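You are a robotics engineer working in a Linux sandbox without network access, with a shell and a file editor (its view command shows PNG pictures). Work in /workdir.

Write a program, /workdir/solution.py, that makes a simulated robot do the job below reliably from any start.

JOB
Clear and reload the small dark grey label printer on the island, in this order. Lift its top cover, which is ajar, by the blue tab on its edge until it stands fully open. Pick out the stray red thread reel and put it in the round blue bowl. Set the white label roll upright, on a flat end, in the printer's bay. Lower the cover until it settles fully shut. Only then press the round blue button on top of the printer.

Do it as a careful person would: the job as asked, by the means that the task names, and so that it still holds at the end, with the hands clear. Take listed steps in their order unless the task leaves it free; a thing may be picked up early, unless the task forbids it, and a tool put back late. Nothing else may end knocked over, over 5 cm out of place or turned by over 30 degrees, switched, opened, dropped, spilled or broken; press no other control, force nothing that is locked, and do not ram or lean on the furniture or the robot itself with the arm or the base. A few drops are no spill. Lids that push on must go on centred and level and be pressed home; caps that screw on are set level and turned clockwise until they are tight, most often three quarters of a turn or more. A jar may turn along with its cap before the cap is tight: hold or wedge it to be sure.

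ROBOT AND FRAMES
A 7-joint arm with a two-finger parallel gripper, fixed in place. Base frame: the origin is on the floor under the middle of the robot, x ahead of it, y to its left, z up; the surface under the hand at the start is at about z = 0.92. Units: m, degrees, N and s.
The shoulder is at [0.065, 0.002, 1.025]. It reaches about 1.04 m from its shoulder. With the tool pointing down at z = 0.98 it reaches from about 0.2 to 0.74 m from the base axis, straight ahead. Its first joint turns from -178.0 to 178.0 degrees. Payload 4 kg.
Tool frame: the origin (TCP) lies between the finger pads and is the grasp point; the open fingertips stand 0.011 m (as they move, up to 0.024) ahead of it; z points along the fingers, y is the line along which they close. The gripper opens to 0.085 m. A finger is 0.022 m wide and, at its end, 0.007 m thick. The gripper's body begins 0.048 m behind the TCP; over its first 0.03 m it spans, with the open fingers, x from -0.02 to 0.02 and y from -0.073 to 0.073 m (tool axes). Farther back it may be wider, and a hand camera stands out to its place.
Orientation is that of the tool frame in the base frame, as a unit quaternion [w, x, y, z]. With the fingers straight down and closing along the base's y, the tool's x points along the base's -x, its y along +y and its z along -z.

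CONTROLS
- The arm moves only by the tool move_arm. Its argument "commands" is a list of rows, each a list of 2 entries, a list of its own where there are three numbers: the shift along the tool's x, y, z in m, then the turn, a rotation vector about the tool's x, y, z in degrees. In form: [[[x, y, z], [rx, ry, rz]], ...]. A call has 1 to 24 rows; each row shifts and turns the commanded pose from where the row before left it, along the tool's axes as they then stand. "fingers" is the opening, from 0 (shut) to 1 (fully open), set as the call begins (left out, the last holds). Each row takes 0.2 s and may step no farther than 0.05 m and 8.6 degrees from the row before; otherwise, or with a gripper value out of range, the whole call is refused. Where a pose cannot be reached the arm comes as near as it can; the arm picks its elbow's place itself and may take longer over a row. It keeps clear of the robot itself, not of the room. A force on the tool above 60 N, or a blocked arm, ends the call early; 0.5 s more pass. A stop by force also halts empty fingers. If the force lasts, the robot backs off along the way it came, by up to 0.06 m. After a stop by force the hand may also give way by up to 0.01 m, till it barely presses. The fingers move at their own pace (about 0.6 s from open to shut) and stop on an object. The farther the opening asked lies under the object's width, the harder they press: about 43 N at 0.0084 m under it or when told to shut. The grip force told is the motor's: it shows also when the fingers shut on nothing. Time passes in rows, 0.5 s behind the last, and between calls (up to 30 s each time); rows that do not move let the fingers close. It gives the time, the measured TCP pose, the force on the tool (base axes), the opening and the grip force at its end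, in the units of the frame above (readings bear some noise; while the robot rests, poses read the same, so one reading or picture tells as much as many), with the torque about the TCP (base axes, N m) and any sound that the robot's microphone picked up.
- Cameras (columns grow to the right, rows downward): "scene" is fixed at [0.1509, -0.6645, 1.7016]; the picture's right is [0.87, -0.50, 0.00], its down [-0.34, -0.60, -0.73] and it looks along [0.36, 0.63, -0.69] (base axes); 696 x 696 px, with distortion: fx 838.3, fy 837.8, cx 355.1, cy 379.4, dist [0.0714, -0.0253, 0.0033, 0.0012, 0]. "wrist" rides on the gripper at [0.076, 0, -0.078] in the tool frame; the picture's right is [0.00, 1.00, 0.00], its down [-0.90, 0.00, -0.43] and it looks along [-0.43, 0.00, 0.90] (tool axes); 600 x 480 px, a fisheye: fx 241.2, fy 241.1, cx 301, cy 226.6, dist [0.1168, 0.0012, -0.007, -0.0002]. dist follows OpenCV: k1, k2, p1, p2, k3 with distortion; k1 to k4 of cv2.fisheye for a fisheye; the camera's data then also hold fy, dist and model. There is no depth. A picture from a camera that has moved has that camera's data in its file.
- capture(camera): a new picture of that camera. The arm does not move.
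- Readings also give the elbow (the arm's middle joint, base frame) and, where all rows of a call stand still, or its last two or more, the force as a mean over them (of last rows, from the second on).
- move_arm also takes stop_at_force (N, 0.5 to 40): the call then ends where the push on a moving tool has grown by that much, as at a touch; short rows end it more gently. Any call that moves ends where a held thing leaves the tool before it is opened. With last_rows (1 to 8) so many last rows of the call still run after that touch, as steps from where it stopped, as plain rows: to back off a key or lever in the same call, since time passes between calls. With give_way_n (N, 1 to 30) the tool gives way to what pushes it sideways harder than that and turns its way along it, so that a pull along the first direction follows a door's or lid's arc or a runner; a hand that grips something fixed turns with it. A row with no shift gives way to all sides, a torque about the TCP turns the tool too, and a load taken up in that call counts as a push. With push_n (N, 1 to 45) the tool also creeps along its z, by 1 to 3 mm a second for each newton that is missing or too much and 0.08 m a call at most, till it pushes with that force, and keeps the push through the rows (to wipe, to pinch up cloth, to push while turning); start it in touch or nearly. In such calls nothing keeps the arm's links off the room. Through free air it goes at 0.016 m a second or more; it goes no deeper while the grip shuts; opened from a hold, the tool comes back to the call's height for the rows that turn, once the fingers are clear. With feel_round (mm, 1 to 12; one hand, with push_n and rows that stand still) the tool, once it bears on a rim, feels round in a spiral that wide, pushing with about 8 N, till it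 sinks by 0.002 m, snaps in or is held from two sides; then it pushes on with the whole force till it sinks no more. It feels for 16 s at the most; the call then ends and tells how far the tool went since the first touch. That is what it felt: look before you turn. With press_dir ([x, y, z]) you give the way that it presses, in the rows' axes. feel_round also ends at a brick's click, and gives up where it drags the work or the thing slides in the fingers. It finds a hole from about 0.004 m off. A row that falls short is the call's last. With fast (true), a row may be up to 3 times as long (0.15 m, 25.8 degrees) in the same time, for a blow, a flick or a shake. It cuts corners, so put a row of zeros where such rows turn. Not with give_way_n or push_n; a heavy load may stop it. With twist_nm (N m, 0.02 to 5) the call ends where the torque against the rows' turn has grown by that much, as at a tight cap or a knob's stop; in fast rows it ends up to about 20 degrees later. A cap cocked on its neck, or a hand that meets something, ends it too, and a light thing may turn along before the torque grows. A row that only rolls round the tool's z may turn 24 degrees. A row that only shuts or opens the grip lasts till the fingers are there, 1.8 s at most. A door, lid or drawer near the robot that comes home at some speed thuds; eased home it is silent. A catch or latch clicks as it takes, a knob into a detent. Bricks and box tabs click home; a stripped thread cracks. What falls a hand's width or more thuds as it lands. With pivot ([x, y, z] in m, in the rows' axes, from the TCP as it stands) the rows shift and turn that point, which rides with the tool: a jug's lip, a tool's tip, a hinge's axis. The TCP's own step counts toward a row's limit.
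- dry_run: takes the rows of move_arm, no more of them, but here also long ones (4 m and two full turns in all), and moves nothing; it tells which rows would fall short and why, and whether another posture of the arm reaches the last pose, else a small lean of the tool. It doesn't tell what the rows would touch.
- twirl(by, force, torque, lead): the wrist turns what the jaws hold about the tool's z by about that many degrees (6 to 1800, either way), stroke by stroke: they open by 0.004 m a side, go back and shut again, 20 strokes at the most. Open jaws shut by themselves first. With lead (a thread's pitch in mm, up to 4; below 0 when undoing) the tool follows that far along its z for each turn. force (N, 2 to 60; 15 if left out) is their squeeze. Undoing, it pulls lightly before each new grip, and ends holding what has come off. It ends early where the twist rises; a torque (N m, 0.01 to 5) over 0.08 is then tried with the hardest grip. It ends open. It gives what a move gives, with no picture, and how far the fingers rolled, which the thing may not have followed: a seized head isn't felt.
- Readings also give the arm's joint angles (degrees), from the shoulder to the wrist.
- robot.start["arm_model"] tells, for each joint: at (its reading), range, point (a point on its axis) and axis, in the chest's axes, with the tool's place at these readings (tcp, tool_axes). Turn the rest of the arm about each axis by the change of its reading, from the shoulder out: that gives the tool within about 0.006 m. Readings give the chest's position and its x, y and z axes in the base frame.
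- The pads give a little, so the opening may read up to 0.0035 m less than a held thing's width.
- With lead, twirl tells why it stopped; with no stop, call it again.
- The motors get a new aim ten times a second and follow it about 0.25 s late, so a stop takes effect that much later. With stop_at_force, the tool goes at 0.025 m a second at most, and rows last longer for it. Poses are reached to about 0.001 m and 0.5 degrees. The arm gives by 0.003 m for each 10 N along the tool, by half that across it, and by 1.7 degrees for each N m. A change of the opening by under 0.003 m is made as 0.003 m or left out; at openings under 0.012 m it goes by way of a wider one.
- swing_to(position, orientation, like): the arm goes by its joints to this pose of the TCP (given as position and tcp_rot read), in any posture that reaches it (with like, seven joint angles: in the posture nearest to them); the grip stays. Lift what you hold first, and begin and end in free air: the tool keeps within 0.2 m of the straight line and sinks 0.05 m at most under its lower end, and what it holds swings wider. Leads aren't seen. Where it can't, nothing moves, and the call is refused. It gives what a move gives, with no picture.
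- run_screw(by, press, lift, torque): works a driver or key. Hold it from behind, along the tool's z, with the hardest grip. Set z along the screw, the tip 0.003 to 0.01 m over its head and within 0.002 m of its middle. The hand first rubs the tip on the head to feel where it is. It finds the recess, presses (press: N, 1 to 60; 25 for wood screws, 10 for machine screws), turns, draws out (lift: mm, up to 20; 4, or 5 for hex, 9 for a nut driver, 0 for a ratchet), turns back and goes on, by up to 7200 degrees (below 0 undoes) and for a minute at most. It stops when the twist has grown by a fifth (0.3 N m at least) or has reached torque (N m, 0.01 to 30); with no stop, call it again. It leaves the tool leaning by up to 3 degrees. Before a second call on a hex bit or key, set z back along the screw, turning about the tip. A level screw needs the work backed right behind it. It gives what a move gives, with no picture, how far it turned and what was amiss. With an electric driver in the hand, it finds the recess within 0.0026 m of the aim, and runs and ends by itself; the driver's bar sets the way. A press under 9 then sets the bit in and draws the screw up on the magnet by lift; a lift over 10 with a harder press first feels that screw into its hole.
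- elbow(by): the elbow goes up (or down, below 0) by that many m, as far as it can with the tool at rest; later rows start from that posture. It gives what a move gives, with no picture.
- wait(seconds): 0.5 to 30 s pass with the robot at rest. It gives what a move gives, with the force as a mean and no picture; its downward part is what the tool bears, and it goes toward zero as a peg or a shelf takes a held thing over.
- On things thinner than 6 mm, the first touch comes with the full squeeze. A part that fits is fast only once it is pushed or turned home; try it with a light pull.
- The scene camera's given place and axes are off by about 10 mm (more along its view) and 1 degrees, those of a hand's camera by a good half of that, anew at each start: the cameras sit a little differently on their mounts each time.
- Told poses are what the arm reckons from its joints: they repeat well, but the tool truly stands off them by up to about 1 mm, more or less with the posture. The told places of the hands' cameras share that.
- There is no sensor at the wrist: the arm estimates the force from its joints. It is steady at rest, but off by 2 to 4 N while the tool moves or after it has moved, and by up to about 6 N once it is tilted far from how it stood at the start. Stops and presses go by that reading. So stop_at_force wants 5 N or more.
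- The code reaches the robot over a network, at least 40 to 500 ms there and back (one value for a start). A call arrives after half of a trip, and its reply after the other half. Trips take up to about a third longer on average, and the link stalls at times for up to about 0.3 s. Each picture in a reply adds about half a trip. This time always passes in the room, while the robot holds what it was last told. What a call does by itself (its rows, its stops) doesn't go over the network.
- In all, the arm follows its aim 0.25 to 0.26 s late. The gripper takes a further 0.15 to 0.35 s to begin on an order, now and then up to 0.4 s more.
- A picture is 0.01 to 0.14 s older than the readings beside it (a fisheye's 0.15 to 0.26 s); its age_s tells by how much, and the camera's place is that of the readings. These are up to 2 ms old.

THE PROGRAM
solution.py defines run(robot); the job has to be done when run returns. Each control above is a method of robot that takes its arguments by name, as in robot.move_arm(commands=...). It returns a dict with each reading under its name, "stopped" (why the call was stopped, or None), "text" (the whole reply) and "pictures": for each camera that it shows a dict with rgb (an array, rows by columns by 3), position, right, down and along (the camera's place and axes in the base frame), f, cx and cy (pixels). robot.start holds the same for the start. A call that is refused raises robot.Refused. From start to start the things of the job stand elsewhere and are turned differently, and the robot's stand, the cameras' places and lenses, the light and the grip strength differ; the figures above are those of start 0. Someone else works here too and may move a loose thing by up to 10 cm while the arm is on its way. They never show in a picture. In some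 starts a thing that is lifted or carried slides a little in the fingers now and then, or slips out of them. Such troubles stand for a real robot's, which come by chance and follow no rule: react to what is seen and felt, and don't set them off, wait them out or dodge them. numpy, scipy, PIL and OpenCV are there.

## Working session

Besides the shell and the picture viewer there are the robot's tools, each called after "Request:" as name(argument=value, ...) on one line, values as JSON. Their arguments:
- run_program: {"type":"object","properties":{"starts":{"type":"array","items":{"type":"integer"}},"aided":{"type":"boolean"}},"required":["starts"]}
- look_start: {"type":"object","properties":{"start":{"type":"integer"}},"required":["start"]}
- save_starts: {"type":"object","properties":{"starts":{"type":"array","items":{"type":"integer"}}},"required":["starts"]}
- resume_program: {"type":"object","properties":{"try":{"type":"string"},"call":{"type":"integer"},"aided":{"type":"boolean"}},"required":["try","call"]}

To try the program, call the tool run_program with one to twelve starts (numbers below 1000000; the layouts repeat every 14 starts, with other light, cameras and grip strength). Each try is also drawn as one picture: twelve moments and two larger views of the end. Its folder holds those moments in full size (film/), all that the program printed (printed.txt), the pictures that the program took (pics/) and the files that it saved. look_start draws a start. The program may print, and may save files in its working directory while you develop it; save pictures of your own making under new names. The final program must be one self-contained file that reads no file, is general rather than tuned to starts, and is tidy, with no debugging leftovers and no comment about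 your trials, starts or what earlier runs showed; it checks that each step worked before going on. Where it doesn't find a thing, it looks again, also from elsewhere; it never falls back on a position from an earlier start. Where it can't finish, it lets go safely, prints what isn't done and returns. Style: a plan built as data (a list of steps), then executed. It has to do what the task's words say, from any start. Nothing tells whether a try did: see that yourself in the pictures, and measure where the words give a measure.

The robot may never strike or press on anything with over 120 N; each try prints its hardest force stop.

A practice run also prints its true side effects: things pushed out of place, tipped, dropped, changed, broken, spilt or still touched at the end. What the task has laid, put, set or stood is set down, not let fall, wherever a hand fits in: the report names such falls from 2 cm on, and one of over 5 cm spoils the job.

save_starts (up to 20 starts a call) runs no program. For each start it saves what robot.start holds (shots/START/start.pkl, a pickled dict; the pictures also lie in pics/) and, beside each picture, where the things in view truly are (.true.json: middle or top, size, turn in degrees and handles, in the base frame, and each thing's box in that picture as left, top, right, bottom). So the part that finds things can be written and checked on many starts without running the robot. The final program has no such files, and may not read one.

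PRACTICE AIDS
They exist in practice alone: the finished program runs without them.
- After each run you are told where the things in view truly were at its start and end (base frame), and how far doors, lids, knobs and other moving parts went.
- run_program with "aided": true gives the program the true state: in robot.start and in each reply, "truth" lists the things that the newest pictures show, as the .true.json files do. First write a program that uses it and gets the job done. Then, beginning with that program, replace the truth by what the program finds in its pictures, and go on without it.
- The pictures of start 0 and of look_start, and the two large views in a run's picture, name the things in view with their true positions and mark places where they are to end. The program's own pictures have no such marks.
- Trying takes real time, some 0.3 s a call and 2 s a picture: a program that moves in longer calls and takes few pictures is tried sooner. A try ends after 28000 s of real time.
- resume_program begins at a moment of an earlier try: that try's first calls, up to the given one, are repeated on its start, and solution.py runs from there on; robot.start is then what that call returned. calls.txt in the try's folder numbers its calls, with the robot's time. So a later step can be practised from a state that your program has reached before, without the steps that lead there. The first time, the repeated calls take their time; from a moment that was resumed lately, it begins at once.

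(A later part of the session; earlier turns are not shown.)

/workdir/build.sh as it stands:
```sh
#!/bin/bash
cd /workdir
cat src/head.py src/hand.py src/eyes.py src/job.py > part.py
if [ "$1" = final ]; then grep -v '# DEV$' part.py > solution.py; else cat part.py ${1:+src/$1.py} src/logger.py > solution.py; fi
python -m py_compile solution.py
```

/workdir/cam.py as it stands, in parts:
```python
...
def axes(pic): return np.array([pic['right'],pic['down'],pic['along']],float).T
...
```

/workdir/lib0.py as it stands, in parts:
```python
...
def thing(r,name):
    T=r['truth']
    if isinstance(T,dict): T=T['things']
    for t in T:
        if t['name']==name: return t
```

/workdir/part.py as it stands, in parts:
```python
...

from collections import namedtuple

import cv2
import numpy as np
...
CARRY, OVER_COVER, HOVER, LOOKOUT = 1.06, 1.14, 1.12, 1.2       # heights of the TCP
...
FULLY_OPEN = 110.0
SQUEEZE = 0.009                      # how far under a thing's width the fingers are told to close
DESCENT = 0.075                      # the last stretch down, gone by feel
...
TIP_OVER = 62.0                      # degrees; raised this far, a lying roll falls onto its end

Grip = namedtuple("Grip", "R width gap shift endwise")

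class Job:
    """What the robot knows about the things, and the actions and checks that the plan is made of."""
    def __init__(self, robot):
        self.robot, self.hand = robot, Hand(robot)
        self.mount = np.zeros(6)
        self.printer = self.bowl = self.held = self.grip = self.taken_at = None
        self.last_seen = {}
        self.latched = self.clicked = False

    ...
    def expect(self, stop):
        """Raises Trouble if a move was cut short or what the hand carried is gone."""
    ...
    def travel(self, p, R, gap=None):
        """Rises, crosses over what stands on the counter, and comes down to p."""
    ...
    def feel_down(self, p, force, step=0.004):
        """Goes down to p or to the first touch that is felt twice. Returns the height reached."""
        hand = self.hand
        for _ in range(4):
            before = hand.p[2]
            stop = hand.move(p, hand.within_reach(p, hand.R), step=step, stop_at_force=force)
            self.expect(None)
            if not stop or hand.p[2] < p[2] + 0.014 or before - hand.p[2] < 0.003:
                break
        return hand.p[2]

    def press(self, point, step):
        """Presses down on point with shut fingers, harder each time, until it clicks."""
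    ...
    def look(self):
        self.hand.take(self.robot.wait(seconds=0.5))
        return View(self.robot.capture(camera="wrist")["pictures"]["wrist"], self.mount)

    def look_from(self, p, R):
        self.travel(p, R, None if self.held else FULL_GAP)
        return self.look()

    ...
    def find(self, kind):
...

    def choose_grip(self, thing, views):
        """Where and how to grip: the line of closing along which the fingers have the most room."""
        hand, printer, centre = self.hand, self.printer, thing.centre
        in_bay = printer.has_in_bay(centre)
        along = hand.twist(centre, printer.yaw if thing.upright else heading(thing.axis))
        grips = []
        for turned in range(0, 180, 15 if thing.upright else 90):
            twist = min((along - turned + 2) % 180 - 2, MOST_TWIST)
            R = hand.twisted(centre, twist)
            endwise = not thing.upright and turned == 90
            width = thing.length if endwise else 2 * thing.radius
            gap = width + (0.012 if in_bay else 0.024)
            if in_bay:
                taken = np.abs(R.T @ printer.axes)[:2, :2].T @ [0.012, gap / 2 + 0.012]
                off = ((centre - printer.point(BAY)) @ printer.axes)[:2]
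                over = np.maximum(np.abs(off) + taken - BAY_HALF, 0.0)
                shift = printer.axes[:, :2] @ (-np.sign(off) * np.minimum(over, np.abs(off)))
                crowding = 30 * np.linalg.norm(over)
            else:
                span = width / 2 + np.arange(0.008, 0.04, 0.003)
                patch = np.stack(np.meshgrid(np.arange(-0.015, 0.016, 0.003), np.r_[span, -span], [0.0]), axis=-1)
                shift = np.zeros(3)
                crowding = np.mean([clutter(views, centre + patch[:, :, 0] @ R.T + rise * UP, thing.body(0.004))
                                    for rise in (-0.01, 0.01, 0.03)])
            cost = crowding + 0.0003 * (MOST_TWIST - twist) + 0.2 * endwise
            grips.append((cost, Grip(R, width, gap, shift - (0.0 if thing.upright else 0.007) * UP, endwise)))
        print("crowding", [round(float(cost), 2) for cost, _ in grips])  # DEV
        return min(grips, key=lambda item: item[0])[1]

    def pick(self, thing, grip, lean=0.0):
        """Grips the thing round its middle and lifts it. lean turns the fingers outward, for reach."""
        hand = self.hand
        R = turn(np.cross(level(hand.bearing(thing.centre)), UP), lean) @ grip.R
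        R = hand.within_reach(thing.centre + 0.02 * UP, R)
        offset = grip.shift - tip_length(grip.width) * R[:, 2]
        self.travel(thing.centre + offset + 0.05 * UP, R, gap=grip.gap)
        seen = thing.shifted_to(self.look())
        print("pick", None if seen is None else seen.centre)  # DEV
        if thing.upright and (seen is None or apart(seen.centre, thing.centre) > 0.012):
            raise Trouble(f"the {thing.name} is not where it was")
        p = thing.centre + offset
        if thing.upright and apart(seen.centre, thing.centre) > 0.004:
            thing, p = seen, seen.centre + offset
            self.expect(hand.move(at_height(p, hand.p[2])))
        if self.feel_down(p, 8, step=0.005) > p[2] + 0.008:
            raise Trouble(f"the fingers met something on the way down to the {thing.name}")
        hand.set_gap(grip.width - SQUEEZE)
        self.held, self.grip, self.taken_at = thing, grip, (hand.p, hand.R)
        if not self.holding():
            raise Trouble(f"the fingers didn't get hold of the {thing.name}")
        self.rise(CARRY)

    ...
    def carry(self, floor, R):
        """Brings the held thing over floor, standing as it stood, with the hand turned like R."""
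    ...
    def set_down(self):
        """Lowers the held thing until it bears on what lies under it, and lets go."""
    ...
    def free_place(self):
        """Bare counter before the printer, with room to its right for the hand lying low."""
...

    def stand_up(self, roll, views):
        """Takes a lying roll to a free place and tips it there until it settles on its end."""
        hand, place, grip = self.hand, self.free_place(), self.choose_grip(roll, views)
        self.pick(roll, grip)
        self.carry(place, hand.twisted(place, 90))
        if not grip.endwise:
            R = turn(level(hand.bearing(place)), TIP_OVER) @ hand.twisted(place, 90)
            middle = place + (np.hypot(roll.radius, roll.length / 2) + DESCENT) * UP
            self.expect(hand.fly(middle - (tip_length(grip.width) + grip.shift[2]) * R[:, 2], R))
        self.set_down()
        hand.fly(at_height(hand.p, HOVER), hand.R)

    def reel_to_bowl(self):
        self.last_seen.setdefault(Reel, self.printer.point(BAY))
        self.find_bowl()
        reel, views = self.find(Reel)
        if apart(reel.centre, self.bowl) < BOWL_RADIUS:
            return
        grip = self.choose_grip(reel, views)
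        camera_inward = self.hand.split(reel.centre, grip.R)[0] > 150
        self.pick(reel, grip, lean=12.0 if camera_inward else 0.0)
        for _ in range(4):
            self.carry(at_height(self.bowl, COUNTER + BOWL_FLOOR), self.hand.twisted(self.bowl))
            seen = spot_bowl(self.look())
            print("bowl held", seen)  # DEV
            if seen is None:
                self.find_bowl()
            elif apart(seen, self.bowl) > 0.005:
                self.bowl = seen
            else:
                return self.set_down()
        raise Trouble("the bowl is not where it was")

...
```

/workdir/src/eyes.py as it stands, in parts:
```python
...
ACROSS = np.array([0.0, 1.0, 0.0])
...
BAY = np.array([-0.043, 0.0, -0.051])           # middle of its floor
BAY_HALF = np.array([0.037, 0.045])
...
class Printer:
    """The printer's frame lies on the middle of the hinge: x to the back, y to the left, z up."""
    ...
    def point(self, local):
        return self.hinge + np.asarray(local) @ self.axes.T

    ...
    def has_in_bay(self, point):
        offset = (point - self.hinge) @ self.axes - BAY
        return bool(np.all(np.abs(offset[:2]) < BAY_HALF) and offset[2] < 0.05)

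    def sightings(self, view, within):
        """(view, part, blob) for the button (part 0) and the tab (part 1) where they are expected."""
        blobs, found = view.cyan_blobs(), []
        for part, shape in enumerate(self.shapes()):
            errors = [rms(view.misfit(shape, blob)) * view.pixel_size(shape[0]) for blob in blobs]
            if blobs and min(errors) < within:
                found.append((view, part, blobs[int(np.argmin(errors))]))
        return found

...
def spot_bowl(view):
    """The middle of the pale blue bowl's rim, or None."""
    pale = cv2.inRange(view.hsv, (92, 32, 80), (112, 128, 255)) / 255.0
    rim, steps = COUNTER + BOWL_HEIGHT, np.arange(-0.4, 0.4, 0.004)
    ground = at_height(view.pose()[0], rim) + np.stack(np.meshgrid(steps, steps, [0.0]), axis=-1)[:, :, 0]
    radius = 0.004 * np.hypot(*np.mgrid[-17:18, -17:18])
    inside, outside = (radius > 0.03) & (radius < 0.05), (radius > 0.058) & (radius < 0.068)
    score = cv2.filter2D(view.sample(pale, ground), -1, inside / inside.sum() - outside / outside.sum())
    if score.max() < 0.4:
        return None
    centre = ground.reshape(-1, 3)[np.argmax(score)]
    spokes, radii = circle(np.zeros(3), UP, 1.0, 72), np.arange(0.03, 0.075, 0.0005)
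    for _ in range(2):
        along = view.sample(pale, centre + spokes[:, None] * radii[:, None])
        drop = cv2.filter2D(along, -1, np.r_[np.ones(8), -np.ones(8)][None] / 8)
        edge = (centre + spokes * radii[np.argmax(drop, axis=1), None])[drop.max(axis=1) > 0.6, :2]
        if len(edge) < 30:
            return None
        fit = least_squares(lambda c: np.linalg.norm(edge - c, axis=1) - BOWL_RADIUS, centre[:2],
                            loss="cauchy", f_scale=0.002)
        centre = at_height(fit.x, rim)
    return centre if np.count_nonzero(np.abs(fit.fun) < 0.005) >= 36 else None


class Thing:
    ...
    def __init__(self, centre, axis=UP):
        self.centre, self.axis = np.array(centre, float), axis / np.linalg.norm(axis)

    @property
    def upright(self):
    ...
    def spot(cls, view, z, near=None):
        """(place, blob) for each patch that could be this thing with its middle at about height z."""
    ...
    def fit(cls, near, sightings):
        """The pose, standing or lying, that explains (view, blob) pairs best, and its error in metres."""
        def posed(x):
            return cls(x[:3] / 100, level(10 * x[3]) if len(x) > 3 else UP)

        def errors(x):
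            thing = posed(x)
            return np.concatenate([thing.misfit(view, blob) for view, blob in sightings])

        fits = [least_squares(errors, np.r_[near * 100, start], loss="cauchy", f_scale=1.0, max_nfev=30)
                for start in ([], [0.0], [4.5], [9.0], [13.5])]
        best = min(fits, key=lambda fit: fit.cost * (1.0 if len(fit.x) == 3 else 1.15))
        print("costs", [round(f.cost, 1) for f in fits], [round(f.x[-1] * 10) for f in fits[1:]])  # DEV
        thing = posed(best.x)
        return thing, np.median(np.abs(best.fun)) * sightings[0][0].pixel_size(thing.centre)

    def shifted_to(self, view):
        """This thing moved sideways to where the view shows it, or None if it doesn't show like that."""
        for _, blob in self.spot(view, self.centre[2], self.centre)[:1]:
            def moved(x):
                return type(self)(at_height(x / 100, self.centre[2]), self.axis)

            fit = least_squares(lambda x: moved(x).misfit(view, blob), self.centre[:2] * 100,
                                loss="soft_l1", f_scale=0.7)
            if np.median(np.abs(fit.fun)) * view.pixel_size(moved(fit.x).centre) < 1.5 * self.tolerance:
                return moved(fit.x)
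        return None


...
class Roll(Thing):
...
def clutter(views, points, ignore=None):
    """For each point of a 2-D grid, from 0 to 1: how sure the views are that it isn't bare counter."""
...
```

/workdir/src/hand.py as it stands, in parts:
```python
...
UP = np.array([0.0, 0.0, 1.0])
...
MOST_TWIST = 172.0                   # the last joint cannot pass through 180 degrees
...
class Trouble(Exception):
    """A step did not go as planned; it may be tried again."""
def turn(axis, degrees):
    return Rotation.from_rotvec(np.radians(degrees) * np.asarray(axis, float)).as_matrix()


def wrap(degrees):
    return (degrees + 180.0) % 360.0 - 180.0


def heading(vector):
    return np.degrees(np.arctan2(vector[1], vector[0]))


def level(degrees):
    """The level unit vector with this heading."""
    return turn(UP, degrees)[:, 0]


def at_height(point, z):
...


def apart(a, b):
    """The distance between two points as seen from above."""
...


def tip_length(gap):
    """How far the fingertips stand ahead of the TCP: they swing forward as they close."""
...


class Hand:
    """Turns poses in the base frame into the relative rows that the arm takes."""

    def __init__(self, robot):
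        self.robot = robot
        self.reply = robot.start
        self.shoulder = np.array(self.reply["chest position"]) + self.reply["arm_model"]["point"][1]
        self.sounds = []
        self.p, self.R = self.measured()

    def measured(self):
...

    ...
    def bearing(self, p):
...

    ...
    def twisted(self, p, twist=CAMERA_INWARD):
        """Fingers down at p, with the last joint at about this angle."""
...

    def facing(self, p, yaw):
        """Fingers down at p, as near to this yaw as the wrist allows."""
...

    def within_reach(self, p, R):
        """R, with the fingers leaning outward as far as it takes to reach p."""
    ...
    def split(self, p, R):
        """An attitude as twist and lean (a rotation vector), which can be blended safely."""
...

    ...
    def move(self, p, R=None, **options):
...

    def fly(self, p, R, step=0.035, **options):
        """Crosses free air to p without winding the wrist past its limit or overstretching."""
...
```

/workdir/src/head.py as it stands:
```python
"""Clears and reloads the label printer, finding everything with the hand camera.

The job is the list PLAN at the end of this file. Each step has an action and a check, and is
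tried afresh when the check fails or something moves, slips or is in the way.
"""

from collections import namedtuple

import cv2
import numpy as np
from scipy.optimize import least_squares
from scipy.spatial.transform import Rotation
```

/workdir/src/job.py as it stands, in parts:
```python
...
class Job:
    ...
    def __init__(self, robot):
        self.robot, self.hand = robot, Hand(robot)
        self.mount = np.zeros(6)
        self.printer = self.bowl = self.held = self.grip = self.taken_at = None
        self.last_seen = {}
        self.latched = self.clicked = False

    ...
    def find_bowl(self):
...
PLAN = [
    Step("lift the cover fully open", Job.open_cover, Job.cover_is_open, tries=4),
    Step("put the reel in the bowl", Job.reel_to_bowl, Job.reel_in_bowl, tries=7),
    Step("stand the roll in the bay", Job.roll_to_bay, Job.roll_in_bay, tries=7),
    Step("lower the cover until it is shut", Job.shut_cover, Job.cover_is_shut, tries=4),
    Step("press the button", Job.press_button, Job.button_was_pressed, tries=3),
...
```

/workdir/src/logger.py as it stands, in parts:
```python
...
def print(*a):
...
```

View /workdir/my/s.png

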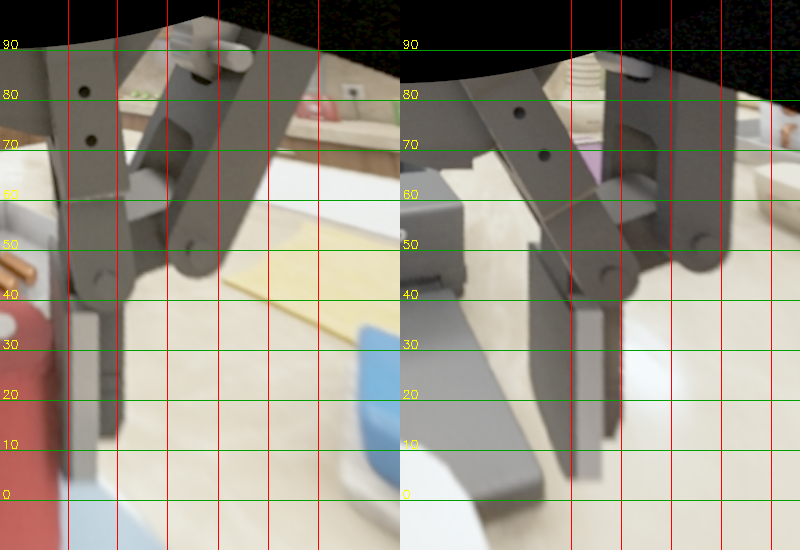

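```bash
cd /workdir; python - <<'E'
s=open('src/eyes.py').read()
s=s.replace('''                                loss="soft_l1", f_scale=0.7)
            if np.median''','''                                loss="cauchy", f_scale=1.5)
            if np.median''')
s=s.replace('''    def sightings(self, view, within):''','''    def room_for(self, fingers, body):
        """The least distance of finger points from the bay's walls, and of the rest from deck and cover."""
        fingers, body = ((points - self.hinge) @ self.axes for points in (fingers, body))
        return min((BAY_HALF - np.abs(fingers - BAY)[:, :2]).min(), body[:, 2].min() + 0.003,
                   -0.003 - (body @ turn(ACROSS, self.cover) @ UP).max())

    def sightings(self, view, within):''')
s=s.replace('''        self.centre, self.axis = np.array(centre, float), axis / np.linalg.norm(axis)
''','''        self.centre, self.axis = np.array(centre, float), axis / np.linalg.norm(axis)
        self.shows_core = False
''')
s=s.replace('''        thing = posed(best.x)
''','''        thing = posed(best.x)
        thing.shows_core = any(blob.is_core for _, blob in sightings)
''')
open('src/eyes.py','w').write(s)

s=open('src/hand.py').read()
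s=s.replace('''class Hand:
''','''def hand_outline(gap):
    """Corners of the slim part of the fingers, and of the hand behind it, from between the fingertips."""
    def mirrored(*corners):
        return np.array([(sx * x, sy * y, -back) for x, y, back in corners for sx in (-1, 1) for sy in (-1, 1)])

    pad, camera = gap / 2, [(0.1, -0.025, -0.09), (0.1, 0.025, -0.09)]
    return (mirrored((0.011, pad + 0.007, 0.0), (0.011, pad + 0.011, 0.012), (0.011, pad + 0.011, 0.026)),
            np.vstack([mirrored((0.018, pad + 0.031, 0.044), (0.02, 0.07, 0.09), (0.045, 0.02, 0.1)), camera]))


class Hand:
''')
open('src/hand.py','w').write(s)

s=open('src/job.py').read()
s=s.replace("SQUEEZE = 0.009 ","SQUEEZE = 0.012 ")
s=s.replace('Grip = namedtuple("Grip", "R width gap shift endwise")','Grip = namedtuple("Grip", "cost R width gap shift turned")')
s=s.replace("self.latched = self.clicked = False","self.latched = self.clicked = self.flipped = False").replace("self.grip = self.taken_at = None","self.grip = self.taken_at = self.missed_at = None")
old=s[s.index('    def choose_grip(self'):s.index('        if self.feel_down(p, 8, step=0.005)')]
new='''    def plain_grips(self, thing):
        """The ways to close on a thing from above. Lying, turned 0 has the camera where its axis points."""
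        hand, centre = self.hand, thing.centre
        first = hand.twist(centre, self.printer.yaw if thing.upright else heading(-thing.axis))
        for turned in range(0, 360, 15 if thing.upright else 90):
            twist = np.clip(wrap(first - turned), -MOST_TWIST, MOST_TWIST)
            cost, width, shift = 0.0002 * (MOST_TWIST - twist), 2 * thing.radius, np.zeros(3)
            if not thing.upright:
                cost, shift = cost + (0.0, 0.25, 0.15, 0.25)[turned // 90], -0.008 * UP
                width = thing.length if turned % 180 else width
            yield Grip(cost, hand.twisted(centre, twist), width, width + 0.024, shift, turned)

    def grips_in_bay(self, thing, grip):
        """Variants of a grip, leaning, shifted and narrower, charged for coming near walls or cover."""
        liked = 12 if type(thing) is Reel else 0      # leaning, the reel gets to a far bowl upright
        for lean, play, along in product((0, 6, 12), (0.006, 0.012, 0.02), np.arange(-0.006, 0.007, 0.003)):
            R = turn(self.printer.axes[:, 1], -lean) @ grip.R
            fingers, body = (points @ R.T for points in hand_outline(grip.width + play))
            for aside, higher in product((-1, 0, 1), (0.0, 0.006) if thing.upright else (0.002,)):
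                shift = grip.shift + grip.R @ [along, aside * (play / 2 - 0.003), 0.0] + higher * UP
                room = self.printer.room_for(fingers + thing.centre + shift, body + thing.centre + shift)
                cost = (grip.cost + 100 * max(0.0, 0.004 - room) + 0.003 * abs(lean - liked)
                        + 10 * np.linalg.norm(shift - grip.shift) + 8 * (0.02 - play))
                yield Grip(cost, R, grip.width, grip.width + play, shift, grip.turned)

    def choose_grip(self, thing, views):
        """The grip for which the fingers have the most room."""
        span = thing.radius + np.arange(0.008, 0.04, 0.003)
        patch = np.stack(np.meshgrid(np.arange(-0.015, 0.016, 0.003), np.r_[span, -span], [-0.01, 0.01, 0.03]), axis=-1)
        grips = []
        for grip in self.plain_grips(thing):
            if self.printer.has_in_bay(thing.centre):
                grips += self.grips_in_bay(thing, grip)
            else:
                under_fingers = thing.centre + patch.reshape(len(patch), -1, 3) * [1, 1, -1] @ grip.R.T
                grips.append(grip._replace(cost=grip.cost + clutter(views, under_fingers, thing.body(0.004)).mean()))
        best = min(grips, key=lambda grip: grip.cost)
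        print("grip", round(best.cost, 3), best.turned, best.R[:, 2], best.gap, best.shift)  # DEV
        return best

    def pick(self, thing, grip):
        """Checks from close by that the thing is still there, grips it and lifts it."""
        hand = self.hand
        R = hand.within_reach(thing.centre + 0.02 * UP, grip.R)
        p = thing.centre + grip.shift - tip_length(grip.width) * R[:, 2]
        self.travel(p + 0.05 * UP, R, gap=grip.gap)
        seen = thing.shifted_to(self.look())
        print("pick", None if seen is None else seen.centre)  # DEV
        measured_twice = self.missed_at is not None and apart(self.missed_at, thing.centre) < 0.004
        if not measured_twice and (seen is None or apart(seen.centre, thing.centre) > 0.006):
            self.missed_at = thing.centre
            raise Trouble(f"the {thing.name} doesn't show where it was")
'''
s=s.replace(old,new)
old=s[s.index('    def stand_up(self'):s.index('    def reel_to_bowl')]
new='''    def core_end(self, roll):
        """The lying roll's axis, pointing to the end that shows the core."""
        hand, centre = self.hand, roll.centre
        axis = max(roll.axis, -roll.axis, key=lambda axis: hand.twist(centre, heading(-axis)))
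        p = centre + 0.035 * axis + 0.11 * UP
        view = self.look_from(p, hand.facing(p, heading(-axis)))
        print("core end", [blob.is_core for _, blob in Roll.spot(view, centre[2], centre)])  # DEV
        return axis if any(blob.is_core for _, blob in Roll.spot(view, centre[2], centre)) else -axis

    def turn_over(self, roll, views):
        """Takes the roll to a free place and tips it there until it settles a quarter turn on.

        A lying roll that could only be gripped the wrong way round is just laid there."""
        hand, place = self.hand, self.free_place()
        if not roll.upright:
            roll.axis = self.core_end(roll)
        grip = self.choose_grip(roll, views)
        self.pick(roll, grip)
        self.carry(place, hand.twisted(place, 90))
        if roll.upright or grip.turned == 0:
            R = turn(level(hand.bearing(place)), TIP_OVER) @ hand.R
            middle = place + (np.hypot(roll.radius, roll.length / 2) + DESCENT) * UP
            self.expect(hand.fly(middle - (tip_length(grip.width) + grip.shift[2]) * R[:, 2], R))
        self.set_down()
        hand.fly(at_height(hand.p, HOVER), hand.R)

'''
s=s.replace(old,new)
s=s.replace('''        grip = self.choose_grip(reel, views)
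        camera_inward = self.hand.split(reel.centre, grip.R)[0] > 150
        self.pick(reel, grip, lean=12.0 if camera_inward else 0.0)
''','''        self.pick(reel, self.choose_grip(reel, views))
''')
s=s.replace('''        for _ in range(2):
            if not roll.upright:
                self.stand_up(roll, views)
                roll, views = self.find(Roll)
        if not roll.upright:
            raise Trouble("the roll is still lying")
''','''        for _ in range(4):
            if roll.upright and (roll.shows_core or self.flipped):
                break
            self.turn_over(roll, views)
            self.flipped = self.flipped or roll.upright
            roll, views = self.find(Roll)
        if not roll.upright:
            raise Trouble("the roll is still lying")
''')
s=s.replace("tries=7","tries=12")
open('src/job.py','w').write(s)
s=open('src/head.py').read()
s=s.replace("from collections import namedtuple\n","from collections import namedtuple\nfrom itertools import product\n")
open('src/head.py','w').write(s)
E
./build.sh; cat > t_bay.py <<'E'
from part import *
import time,builtins,part
part.print=lambda *a:None
class R:
    start=dict(position=[.4,0,1.2],tcp_rot=[0,0,1,0],arm_model=dict(point=[[0,0,0],[0.065,0,0]]))
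    start['chest position']=[0,0,1.025]
j=Job(R); j.printer=Printer([0.65,0.04,0.983],0,109)
for kind,ax,offs in ((Reel,UP,[(0,0),(0,.03),(0,-.03),(.01,.028),(-.01,.028),(.021,.021),(-.021,-.021),(.022,0),(-.022,0),(.022,.03),(-.022,.03)]),(Reel,level(0),[(0,0),(0,.03)]),(Reel,level(90),[(0,0),(.022,0)]),(Roll,level(0),[(0,0),(0,.022)]),(Roll,level(90),[(0,0),(-.014,.01)]),(Roll,UP,[(0,0)])):
  for o in offs:
    th=kind(j.printer.point(BAY)+[*o,0],ax); th.centre[2]+=th.half_height
    t=time.time(); g=j.choose_grip(th,[]); t=time.time()-t
    f,b=(p@g.R.T+th.centre+g.shift for p in hand_outline(g.gap))
    print(kind.name,'up' if th.upright else round(heading(ax)),o,'turn',g.turned,'lean',round(np.degrees(np.arccos(-g.R[2,2]))),'gap',round(g.gap,3),'shift',np.round(g.shift*1000).astype(int),'room',round(j.printer.room_for(f,b)*1000,1),round(t,2))
E
python t_bay.py
```

```text
reel up (0, 0) turn 0 lean 12 gap 0.048 shift [0 0 0] room 9.4 0.19
reel up (0, 0.03) turn 90 lean 12 gap 0.034 shift [0 0 0] room 4.0 0.19
reel up (0, -0.03) turn 90 lean 12 gap 0.034 shift [0 0 0] room 4.0 0.2
reel up (0.01, 0.028) turn 90 lean 12 gap 0.04 shift [-3  0  6] room 1.8 0.2
reel up (-0.01, 0.028) turn 90 lean 0 gap 0.034 shift [0 0 0] room -1.0 0.19
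reel up (0.021, 0.021) turn 330 lean 12 gap 0.04 shift [-4 -6  0] room -2.8 0.19
reel up (-0.021, -0.021) turn 180 lean 12 gap 0.048 shift [0 7 0] room -4.0 0.19
reel up (0.022, 0) turn 0 lean 12 gap 0.048 shift [-3  0  0] room 5.2 0.2
reel up (-0.022, 0) turn 0 lean 0 gap 0.048 shift [3 0 0] room 4.8 0.2
reel up (0.022, 0.03) turn 120 lean 12 gap 0.04 shift [-6 -4  6] room -8.9 0.19
reel up (-0.022, 0.03) turn 45 lean 0 gap 0.034 shift [ 4 -4  0] room -8.3 0.2
reel 0 (0, 0) turn 180 lean 0 gap 0.048 shift [ 0  0 -6] room 4.0 0.02
reel 0 (0, 0.03) turn 270 lean 6 gap 0.052 shift [-3  0 -6] room -6.6 0.02
reel 90 (0, 0) turn 270 lean 0 gap 0.06 shift [ 0  0 -6] room 3.4 0.02
reel 90 (0.022, 0) turn 270 lean 6 gap 0.06 shift [ 0  0 -6] room 1.4 0.02
roll 0 (0, 0) turn 180 lean 0 gap 0.056 shift [ 0  0 -6] room 5.4 0.02
roll 0 (0, 0.022) turn 270 lean 12 gap 0.046 shift [ 0  0 -6] room -1.7 0.02
roll 90 (0, 0) turn 270 lean 0 gap 0.06 shift [ 0  0 -6] room 3.4 0.02
roll 90 (-0.014, 0.01) turn 270 lean 0 gap 0.06 shift [ 3 -7 -6] room 0.7 0.02
roll up (0, 0) turn 0 lean 0 gap 0.056 shift [0 0 0] room 5.4 0.19
```

```bash
cd /workdir; python - <<'E'
s=open('src/hand.py').read()
s=s.replace("(0.045, 0.02, 0.1)","(0.04, 0.02, 0.1)")
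open('src/hand.py','w').write(s)
s=open('src/job.py').read()
s=s.replace('"cost R width gap shift turned")','"cost R width gap shift turned room")')
s=s.replace("width + 0.024, shift, turned)","width + 0.024, shift, turned, np.inf)").replace("grip.width + play, shift, grip.turned)","grip.width + play, shift, grip.turned, room)")
s=s.replace("        self.last_seen = {}\n","        self.last_seen, self.tight_spots = {}, 0\n")
s=s.replace('''    def pick(self, thing, grip):
        """Checks from close by that the thing is still there, grips it and lifts it."""
        hand = self.hand
''','''    def draw_from_wall(self, thing):
        """Slides a thing toward the middle of the bay with the fingertips laid on top of it."""
        hand = self.hand
        inward = (self.printer.point(BAY) - thing.centre) * [1, 1, 0]
        top = thing.centre + 0.1 * inward + (thing.half_height + tip_length(0.0)) * UP
        self.travel(top + 0.03 * UP, hand.facing(top, self.printer.yaw), gap=0.0)
        self.feel_down(top - 0.005 * UP, 6, step=0.003)
        hand.move(hand.p + 0.7 * inward, step=0.002, push_n=5)
        hand.p, hand.R = hand.measured()

    def pick(self, thing, grip):
        """Checks from close by that the thing is still there, grips it and lifts it."""
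        hand = self.hand
        if grip.room < 0.002:
            self.tight_spots += 1
            if self.tight_spots % 3:         # every third time the grip is tried all the same
                self.draw_from_wall(thing)
                raise Trouble(f"the {thing.name} had to be drawn away from the bay's wall first")
''')
s=s.replace('''best.gap, best.shift)  # DEV''','''best.gap, best.shift, best.room)  # DEV''')
open('src/job.py','w').write(s)
E
cat > src/corner.py <<'E'


# dev harness: push the reel into a corner first; stop after the reel step
_r2b=Job.reel_to_bowl
def corner_then(self):
    if not getattr(self,'laid',False):
        self.laid=True; hand=self.hand; pr=self.printer
        k=int(round(pr.hinge[1]*20-0.8))+3*int(pr.hinge[0]>0.625)
        dx,dy=[(.022,.03),(-.022,-.03),(0,.03),(-.022,.03),(.021,-.021),(-.01,.028)][k]
        self.find_bowl(); self.last_seen[Reel]=pr.point(BAY)
        reel,views=self.find(Reel); c=reel.centre.copy()
        tip=lambda x,y: at_height(pr.point(BAY+[x,y,0]),0.941+tip_length(0))
        for a,b in (((0,-np.sign(dy)*.029),(0,dy-np.sign(dy)*.021)),((-np.sign(dx)*.0275+0,dy),(dx-np.sign(dx)*.025,dy))):
            if dx==0 and a[1]==dy: break
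            if a[1]==dy and abs(dx)<0.015: pass
            p=tip(*a); p[0]=np.clip(p[0],c[0]-0.0255,c[0]+0.0255); R=hand.facing(p,0)
            if a[1]==dy: R=hand.facing(p,0); 
            self.travel(p+0.06*UP,R,gap=0.0); self.feel_down(p,8); hand.move(at_height(tip(*b),hand.p[2]),step=0.003,stop_at_force=8); hand.move(hand.p+0.06*UP,step=0.01)
        print('Wanted',dx,dy)
    _r2b(self)
PLAN[1]=PLAN[1]._replace(act=corner_then); del PLAN[2:]
E
./build.sh corner
```

```text
(no output)
```

Request:
run_program(starts=[62,64,65], aided=true)

```text
start 62: the program ran to its end; ended at 180 s after 104 calls; force stops 0; side effects: none; picture: runs/011_start62/film.png
truly, at the start (base frame, m): printer lid middle [0.562, 0.14, 1.001], turned to 25.0 degrees (shut 0.0, open 110.0); red thread reel middle [0.557, 0.14, 0.952], turned 0.0 degrees; dessert coupe middle [0.499, -0.326, 0.948], turned 90.0 degrees; label roll middle [0.25, -0.097, 0.94], turned 75.0 degrees; printer roll bay top [0.557, 0.14, 0.932], turned -90.0 degrees; print button middle [0.494, 0.11, 0.984], slid to -0.0 (shut 0.0, open 0.003); label printer middle [0.49, 0.14, 0.95], turned -90.0 degrees; ejector knob middle [0.55, -0.006, 0.978], turned to 0.0 degrees (shut 0.0, open 360.0); battery charger middle [0.55, 0.37, 0.94], turned -90.0 degrees; label printer cord middle [0.661, 0.235, 0.928]; label printer plug middle [0.728, 0.27, 0.99], turned -90.0 degrees; new water filter middle [0.77, 0.14, 1.005], turned 0.0 degrees; ice maker module middle [0.55, -0.12, 0.945], turned 90.0 degrees; new water filter middle [0.77, 0.07, 1.005], turned 0.0 degrees; right module screw middle [0.58, -0.172, 0.977], turned to -0.0 degrees (shut 0.0, open 1080.0)
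truly, at the end (base frame, m): printer lid middle [0.613, 0.147, 1.022], turned to 109.3 degrees (shut 0.0, open 110.0); red thread reel middle [0.498, -0.325, 0.946], turned 34.0 degrees; dessert coupe middle [0.499, -0.326, 0.948], turned 91.0 degrees; label roll middle [0.25, -0.097, 0.94], turned 75.0 degrees; print button middle [0.494, 0.113, 0.984], slid to -0.0 (shut 0.0, open 0.003); left module screw middle [0.58, -0.238, 0.977], turned to -0.0 degrees (shut 0.0, open 1080.0); module cover middle [0.554, -0.205, 0.972], turned to -0.0 degrees (shut 0.0, open 120.0); wire nut middle [0.511, -0.431, 0.937], turned 10.0 degrees; wire nut middle [0.484, -0.431, 0.937], turned 5.0 degrees; wire nut middle [0.463, -0.431, 0.937], turned -12.0 degrees; right module screw middle [0.58, -0.172, 0.977], turned to -0.0 degrees (shut 0.0, open 1080.0); wire nut middle [0.509, -0.454, 0.937], turned -3.0 degrees; wire nut middle [0.485, -0.454, 0.937], turned 13.0 degrees; wire nut middle [0.459, -0.456, 0.937], turned -3.0 degrees; wire nut middle [0.488, -0.48, 0.937], turned -2.0 degrees; wire nut middle [0.51, -0.481, 0.937], turned -3.0 degrees
truly, parts that move: printer lid turns from 0 (shut) to 110 (open) degrees: 25 at the start, 25 to 110 on the way, 109.3 at the end; print button slides from 0 (shut) to 3 (open) mm: -0 at the start, -0 to -0 on the way, -0 at the end; ejector knob turns from 0 (shut) to 360 (open) degrees: 0 at the start, 0 to 0 on the way, 0 at the end; right module screw turns from 0 (shut) to 1080 (open) degrees: -0 at the start, -0 to -0 on the way, -0 at the end; module cover turns from 0 (shut) to 120 (open) degrees: -0 at the start, -0 to -0 on the way, -0 at the end; left module screw turns from 0 (shut) to 1080 (open) degrees: -0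 at the start, -0 to -0 on the way, -0 at the end; top island storage drawer slides from 0 (shut) to 455 (open) mm: 0 at the start, 0 to 0 on the way, 0 at the end
Wanted 0 0.03
Trying to put the reel in the bowl: the reel slipped out of the fingers.

start 64: the program ran to its end; ended at 165 s after 87 calls; force stops 0; side effects: none; picture: runs/011_start64/film.png
truly, at the start (base frame, m): printer lid middle [0.612, 0.04, 1.001], turned to 25.0 degrees (shut 0.0, open 110.0); red thread reel middle [0.607, 0.04, 0.952], turned 0.0 degrees; dessert coupe middle [0.6, -0.42, 0.948], turned 0.0 degrees; label roll middle [0.494, -0.305, 0.94], turned -163.0 degrees; printer roll bay top [0.607, 0.04, 0.932], turned -90.0 degrees; print button middle [0.544, 0.01, 0.984], slid to -0.0 (shut 0.0, open 0.003); label printer middle [0.54, 0.04, 0.95], turned -90.0 degrees; ejector knob middle [0.6, -0.106, 0.978], turned to 0.0 degrees (shut 0.0, open 360.0); ice maker module middle [0.6, -0.22, 0.945], turned 90.0 degrees; right module screw middle [0.63, -0.272, 0.977], turned to -0.0 degrees (shut 0.0, open 1080.0); module cover middle [0.604, -0.305, 0.972], turned to -0.0 degrees (shut 0.0, open 120.0); left module screw middle [0.63, -0.338, 0.977], turned to -0.0 degrees (shut 0.0, open 1080.0); battery charger middle [0.6, 0.27, 0.94], turned -90.0 degrees
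truly, at the end (base frame, m): printer lid middle [0.665, 0.04, 1.022], turned to 110.0 degrees (shut 0.0, open 110.0); red thread reel middle [0.604, -0.424, 0.946], turned 34.0 degrees; dessert coupe middle [0.6, -0.42, 0.948], turned 0.0 degrees; label roll middle [0.494, -0.305, 0.94], turned -163.0 degrees; printer roll bay top [0.607, 0.04, 0.932], turned -90.0 degrees; print button middle [0.544, 0.01, 0.984], slid to -0.0 (shut 0.0, open 0.003); left module screw middle [0.63, -0.338, 0.977], turned to -0.0 degrees (shut 0.0, open 1080.0); module cover middle [0.604, -0.305, 0.972], turned to -0.0 degrees (shut 0.0, open 120.0); right module screw middle [0.63, -0.272, 0.977], turned to -0.0 degrees (shut 0.0, open 1080.0); wire nut middle [0.561, -0.531, 0.937], turned 10.0 degrees; wire nut middle [0.534, -0.531, 0.937], turned 5.0 degrees; wire nut middle [0.513, -0.531, 0.937], turned -12.0 degrees; wire nut middle [0.559, -0.554, 0.937], turned -3.0 degrees; wire nut middle [0.535, -0.554, 0.937], turned 13.0 degrees; wire nut middle [0.509, -0.556, 0.937], turned -3.0 degrees; wire nut middle [0.56, -0.581, 0.937], turned -3.0 degrees
truly, parts that move: printer lid turns from 0 (shut) to 110 (open) degrees: 25 at the start, 25 to 110 on the way, 110 at the end; print button slides from 0 (shut) to 3 (open) mm: -0 at the start, -0 to -0 on the way, -0 at the end; ejector knob turns from 0 (shut) to 360 (open) degrees: 0 at the start, 0 to 0 on the way, 0 at the end; right module screw turns from 0 (shut) to 1080 (open) degrees: -0 at the start, -0 to -0 on the way, -0 at the end; module cover turns from 0 (shut) to 120 (open) degrees: -0 at the start, -0 to -0 on the way, -0 at the end; left module screw turns from 0 (shut) to 1080 (open) degrees: -0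 at the start, -0 to -0 on the way, -0 at the end; top island storage drawer slides from 0 (shut) to 455 (open) mm: 0 at the start, 0 to 0 on the way, 0 at the end
Wanted -0.022 0.03

start 65: the program ran to its end; ended at 150 s after 84 calls; force stops 0; side effects: none; picture: runs/011_start65/film.png
truly, at the start (base frame, m): printer lid middle [0.562, 0.14, 1.001], turned to 25.0 degrees (shut 0.0, open 110.0); red thread reel middle [0.557, 0.14, 0.952], turned 0.0 degrees; dessert coupe middle [0.514, -0.342, 0.948], turned -87.0 degrees; label roll middle [0.189, -0.397, 0.94], turned 49.0 degrees; printer roll bay top [0.557, 0.14, 0.932], turned -90.0 degrees; print button middle [0.494, 0.11, 0.984], slid to -0.0 (shut 0.0, open 0.003); ejector knob middle [0.55, -0.006, 0.978], turned to 0.0 degrees (shut 0.0, open 360.0); label printer middle [0.49, 0.14, 0.95], turned -90.0 degrees; ice maker module middle [0.55, -0.12, 0.945], turned 90.0 degrees; right module screw middle [0.58, -0.172, 0.977], turned to -0.0 degrees (shut 0.0, open 1080.0); module cover middle [0.554, -0.205, 0.972], turned to -0.0 degrees (shut 0.0, open 120.0); left module screw middle [0.58, -0.238, 0.977], turned to -0.0 degrees (shut 0.0, open 1080.0); steel polish cap middle [0.77, -0.1, 1.142], turned -90.0 degrees; new water filter middle [0.77, 0.0, 1.005], turned 0.0 degrees; label printer cord middle [0.661, 0.235, 0.928]; new water filter middle [0.77, 0.07, 1.005], turned 0.0 degrees
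truly, at the end (base frame, m): printer lid middle [0.615, 0.148, 1.022], turned to 109.7 degrees (shut 0.0, open 110.0); red thread reel middle [0.512, -0.336, 0.946], turned -16.0 degrees; dessert coupe middle [0.514, -0.342, 0.948], turned -87.0 degrees; label roll middle [0.189, -0.397, 0.94], turned 49.0 degrees; print button middle [0.496, 0.114, 0.984], slid to -0.0 (shut 0.0, open 0.003); left module screw middle [0.58, -0.238, 0.977], turned to -0.0 degrees (shut 0.0, open 1080.0); module cover middle [0.554, -0.205, 0.972], turned to -0.0 degrees (shut 0.0, open 120.0); wire nut middle [0.511, -0.431, 0.937], turned 10.0 degrees; wire nut middle [0.484, -0.431, 0.937], turned 5.0 degrees; wire nut middle [0.463, -0.431, 0.937], turned -12.0 degrees; wire nut middle [0.509, -0.454, 0.937], turned -3.0 degrees; wire nut middle [0.485, -0.454, 0.937], turned 13.0 degrees; wire nut middle [0.459, -0.456, 0.937], turned -3.0 degrees; right module screw middle [0.58, -0.172, 0.977], turned to -0.0 degrees (shut 0.0, open 1080.0); wire nut middle [0.51, -0.481, 0.937], turned -3.0 degrees; wire nut middle [0.488, -0.48, 0.937], turned -2.0 degrees
truly, parts that move: printer lid turns from 0 (shut) to 110 (open) degrees: 25 at the start, 25 to 110 on the way, 109.7 at the end; print button slides from 0 (shut) to 3 (open) mm: -0 at the start, -0 to -0 on the way, -0 at the end; ejector knob turns from 0 (shut) to 360 (open) degrees: 0 at the start, 0 to 0 on the way, 0 at the end; right module screw turns from 0 (shut) to 1080 (open) degrees: -0 at the start, -0 to -0 on the way, -0 at the end; module cover turns from 0 (shut) to 120 (open) degrees: -0 at the start, -0 to -0 on the way, -0 at the end; left module screw turns from 0 (shut) to 1080 (open) degrees: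 -0 at the start, -0 to -0 on the way, -0 at the end; top island storage drawer slides from 0 (shut) to 455 (open) mm: 0 at the start, 0 to 0 on the way, 0 at the end
Wanted 0 0.03
```

```bash
cd /workdir && cat build.sh && wc -l src/*.py && cat src/head.py src/hand.py
```

```text
#!/bin/bash
cd /workdir
cat src/head.py src/hand.py src/eyes.py src/job.py > part.py
if [ "$1" = final ]; then grep -v '# DEV$' part.py > solution.py; else cat part.py ${1:+src/$1.py} src/logger.py > solution.py; fi
python -m py_compile solution.py
   75 src/aided.py
   21 src/corner.py
  401 src/eyes.py
  163 src/hand.py
   13 src/head.py
  518 src/job.py
   20 src/lay.py
   36 src/logger.py
 1247 total
"""Clears and reloads the label printer, finding everything with the hand camera.

The job is the list PLAN at the end of this file. Each step has an action and a check, and is
tried afresh when the check fails or something moves, slips or is in the way.
"""

from collections import namedtuple
from itertools import product

import cv2
import numpy as np
from scipy.optimize import least_squares
from scipy.spatial.transform import Rotation
# ---------------------------------------------------------------- the arm

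DOWN = np.diag([-1.0, 1.0, -1.0])    # fingers down, hand camera on the robot's side
UP = np.array([0.0, 0.0, 1.0])
FULL_GAP = 0.085
WRIST_BEHIND_TCP = 0.31
WRIST_REACH = 0.715                  # from the shoulder, with the elbow still a little bent
MOST_TWIST = 172.0                   # the last joint cannot pass through 180 degrees
CAMERA_INWARD = 165.0                # the twist that puts the hand camera on the robot's side


class Trouble(Exception):
    """A step did not go as planned; it may be tried again."""


def turn(axis, degrees):
    return Rotation.from_rotvec(np.radians(degrees) * np.asarray(axis, float)).as_matrix()


def wrap(degrees):
    return (degrees + 180.0) % 360.0 - 180.0


def heading(vector):
    return np.degrees(np.arctan2(vector[1], vector[0]))


def level(degrees):
    """The level unit vector with this heading."""
    return turn(UP, degrees)[:, 0]


def at_height(point, z):
    return np.array([point[0], point[1], z])


def apart(a, b):
    """The distance between two points as seen from above."""
    return float(np.hypot(a[0] - b[0], a[1] - b[1]))


def tip_length(gap):
    """How far the fingertips stand ahead of the TCP: they swing forward as they close."""
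    return np.sqrt(0.0575 ** 2 - (gap / 2 - 0.0057) ** 2) - 0.033


def hand_outline(gap):
    """Corners of the slim part of the fingers, and of the hand behind it, from between the fingertips."""
    def mirrored(*corners):
        return np.array([(sx * x, sy * y, -back) for x, y, back in corners for sx in (-1, 1) for sy in (-1, 1)])

    pad, camera = gap / 2, [(0.1, -0.025, -0.09), (0.1, 0.025, -0.09)]
    return (mirrored((0.011, pad + 0.007, 0.0), (0.011, pad + 0.011, 0.012), (0.011, pad + 0.011, 0.026)),
            np.vstack([mirrored((0.018, pad + 0.031, 0.044), (0.02, 0.07, 0.09), (0.04, 0.02, 0.1)), camera]))


class Hand:
    """Turns poses in the base frame into the relative rows that the arm takes."""

    def __init__(self, robot):
        self.robot = robot
        self.reply = robot.start
        self.shoulder = np.array(self.reply["chest position"]) + self.reply["arm_model"]["point"][1]
        self.sounds = []
        self.p, self.R = self.measured()

    def measured(self):
        return (np.array(self.reply["position"], float),
                Rotation.from_quat(np.roll(self.reply["tcp_rot"], -1)).as_matrix())

    @property
    def gap(self):
        return self.reply["finger_gap"]

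    def bearing(self, p):
        return heading(p - self.shoulder)

    def twist(self, p, yaw):
        """About where the last joint stands when the tool at p has this yaw."""
        return wrap(yaw - self.bearing(p) + 180.0)

    def twisted(self, p, twist=CAMERA_INWARD):
        """Fingers down at p, with the last joint at about this angle."""
        return turn(UP, twist + self.bearing(p) - 180.0) @ DOWN

    def facing(self, p, yaw):
        """Fingers down at p, as near to this yaw as the wrist allows."""
        return self.twisted(p, np.clip(self.twist(p, yaw), -MOST_TWIST, MOST_TWIST))

    def within_reach(self, p, R):
        """R, with the fingers leaning outward as far as it takes to reach p."""
        axis = np.cross(level(self.bearing(p)), UP)
        for lean in range(0, 50):
            leaning = turn(axis, lean) @ R
            if np.linalg.norm(p - WRIST_BEHIND_TCP * leaning[:, 2] - self.shoulder) < WRIST_REACH:
                break
        return leaning

    def split(self, p, R):
        """An attitude as twist and lean (a rotation vector), which can be blended safely."""
        axis = np.cross(-UP, R[:, 2])
        lean = axis / max(np.linalg.norm(axis), 1e-9) * np.arccos(np.clip(-R[2, 2], -1, 1))
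        upright = Rotation.from_rotvec(-lean).as_matrix() @ R
        return self.twist(p, heading(-upright[:, 0])), lean

    def follow(self, poses, step=0.04, **options):
        """Goes through the poses on straight lines. Returns why it stopped early, or None."""
        rows, p, R = [], self.p, self.R
        for goal, attitude in poses:
            spin = Rotation.from_matrix(R.T @ attitude).as_rotvec()
            n = int(max(np.linalg.norm(goal - p) / step, np.degrees(np.linalg.norm(spin)) / 8.0)) + 1
            shift = (goal - p) / n
            for _ in range(n):
                row = [(R.T @ shift).tolist(), np.degrees(spin / n).tolist()]
                p, R = p + shift, R @ Rotation.from_rotvec(spin / n).as_matrix()
                rows.append((row, p, R))
        for first in range(0, len(rows), 24):
            batch = rows[first:first + 24]
            self.take(self.robot.move_arm(commands=[row for row, _, _ in batch], **options))
            _, self.p, self.R = batch[-1]
            p, R = self.measured()
            off = np.linalg.norm(p - self.p)
            skew = np.degrees(Rotation.from_matrix(R.T @ self.R).magnitude())
            stop = self.reply["stopped"]
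            if stop or np.linalg.norm(self.reply["force"]) < 4.0:    # else the arm is sprung off its aim
                self.p, self.R = p, R
                if stop or off > 0.008 or skew > 2.5:
                    return stop or "the arm fell short"
        return None

    def take(self, reply):
        self.reply = reply
        self.sounds += [line for line in reply["text"].splitlines() if line.startswith("heard")]

    def move(self, p, R=None, **options):
        return self.follow([(np.asarray(p, float), self.R if R is None else R)], **options)

    def fly(self, p, R, step=0.035, **options):
        """Crosses free air to p without winding the wrist past its limit or overstretching."""
        (twist0, lean0), (twist1, lean1) = self.split(self.p, self.R), self.split(p, R)
        n = int(max(np.linalg.norm(p - self.p) / step, abs(twist1 - twist0) / 7.0,
                    np.degrees(np.linalg.norm(lean1 - lean0)) / 6.0)) + 1
        poses = []
        for share in np.linspace(0, 1, n + 1)[1:]:
            q = self.p + share * (p - self.p)
            room = min(0.25, apart(p, self.shoulder) + 1 - share, apart(self.p, self.shoulder) + share)
            q = q + level(self.bearing(q)) * max(0.0, room - apart(q, self.shoulder))
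            yaw = twist0 + share * (twist1 - twist0) + self.bearing(q) - 180.0
            lean = Rotation.from_rotvec(lean0 + share * (lean1 - lean0)).as_matrix()
            poses.append((q, self.within_reach(q, lean @ turn(UP, yaw) @ DOWN)))
        return self.follow(poses, step=0.049, **options)

    def set_gap(self, gap):
        still = [[[0.0, 0.0, 0.0], [0.0, 0.0, 0.0]]]
        self.take(self.robot.move_arm(commands=still * 3, fingers=min(1.0, gap / FULL_GAP)))

    def swing(self, p):
        """Takes up a plain elbow-up posture at p, whatever the posture before."""
        R, bearing = self.twisted(p), self.bearing(p)
        quaternion = np.roll(Rotation.from_matrix(R).as_quat(), 1)
        self.take(self.robot.swing_to(position=p.tolist(), orientation=quaternion.tolist(),
                                      like=[bearing - 15, 8, -20, 72, 3, 100, CAMERA_INWARD]))
        self.p, self.R = p, R
```

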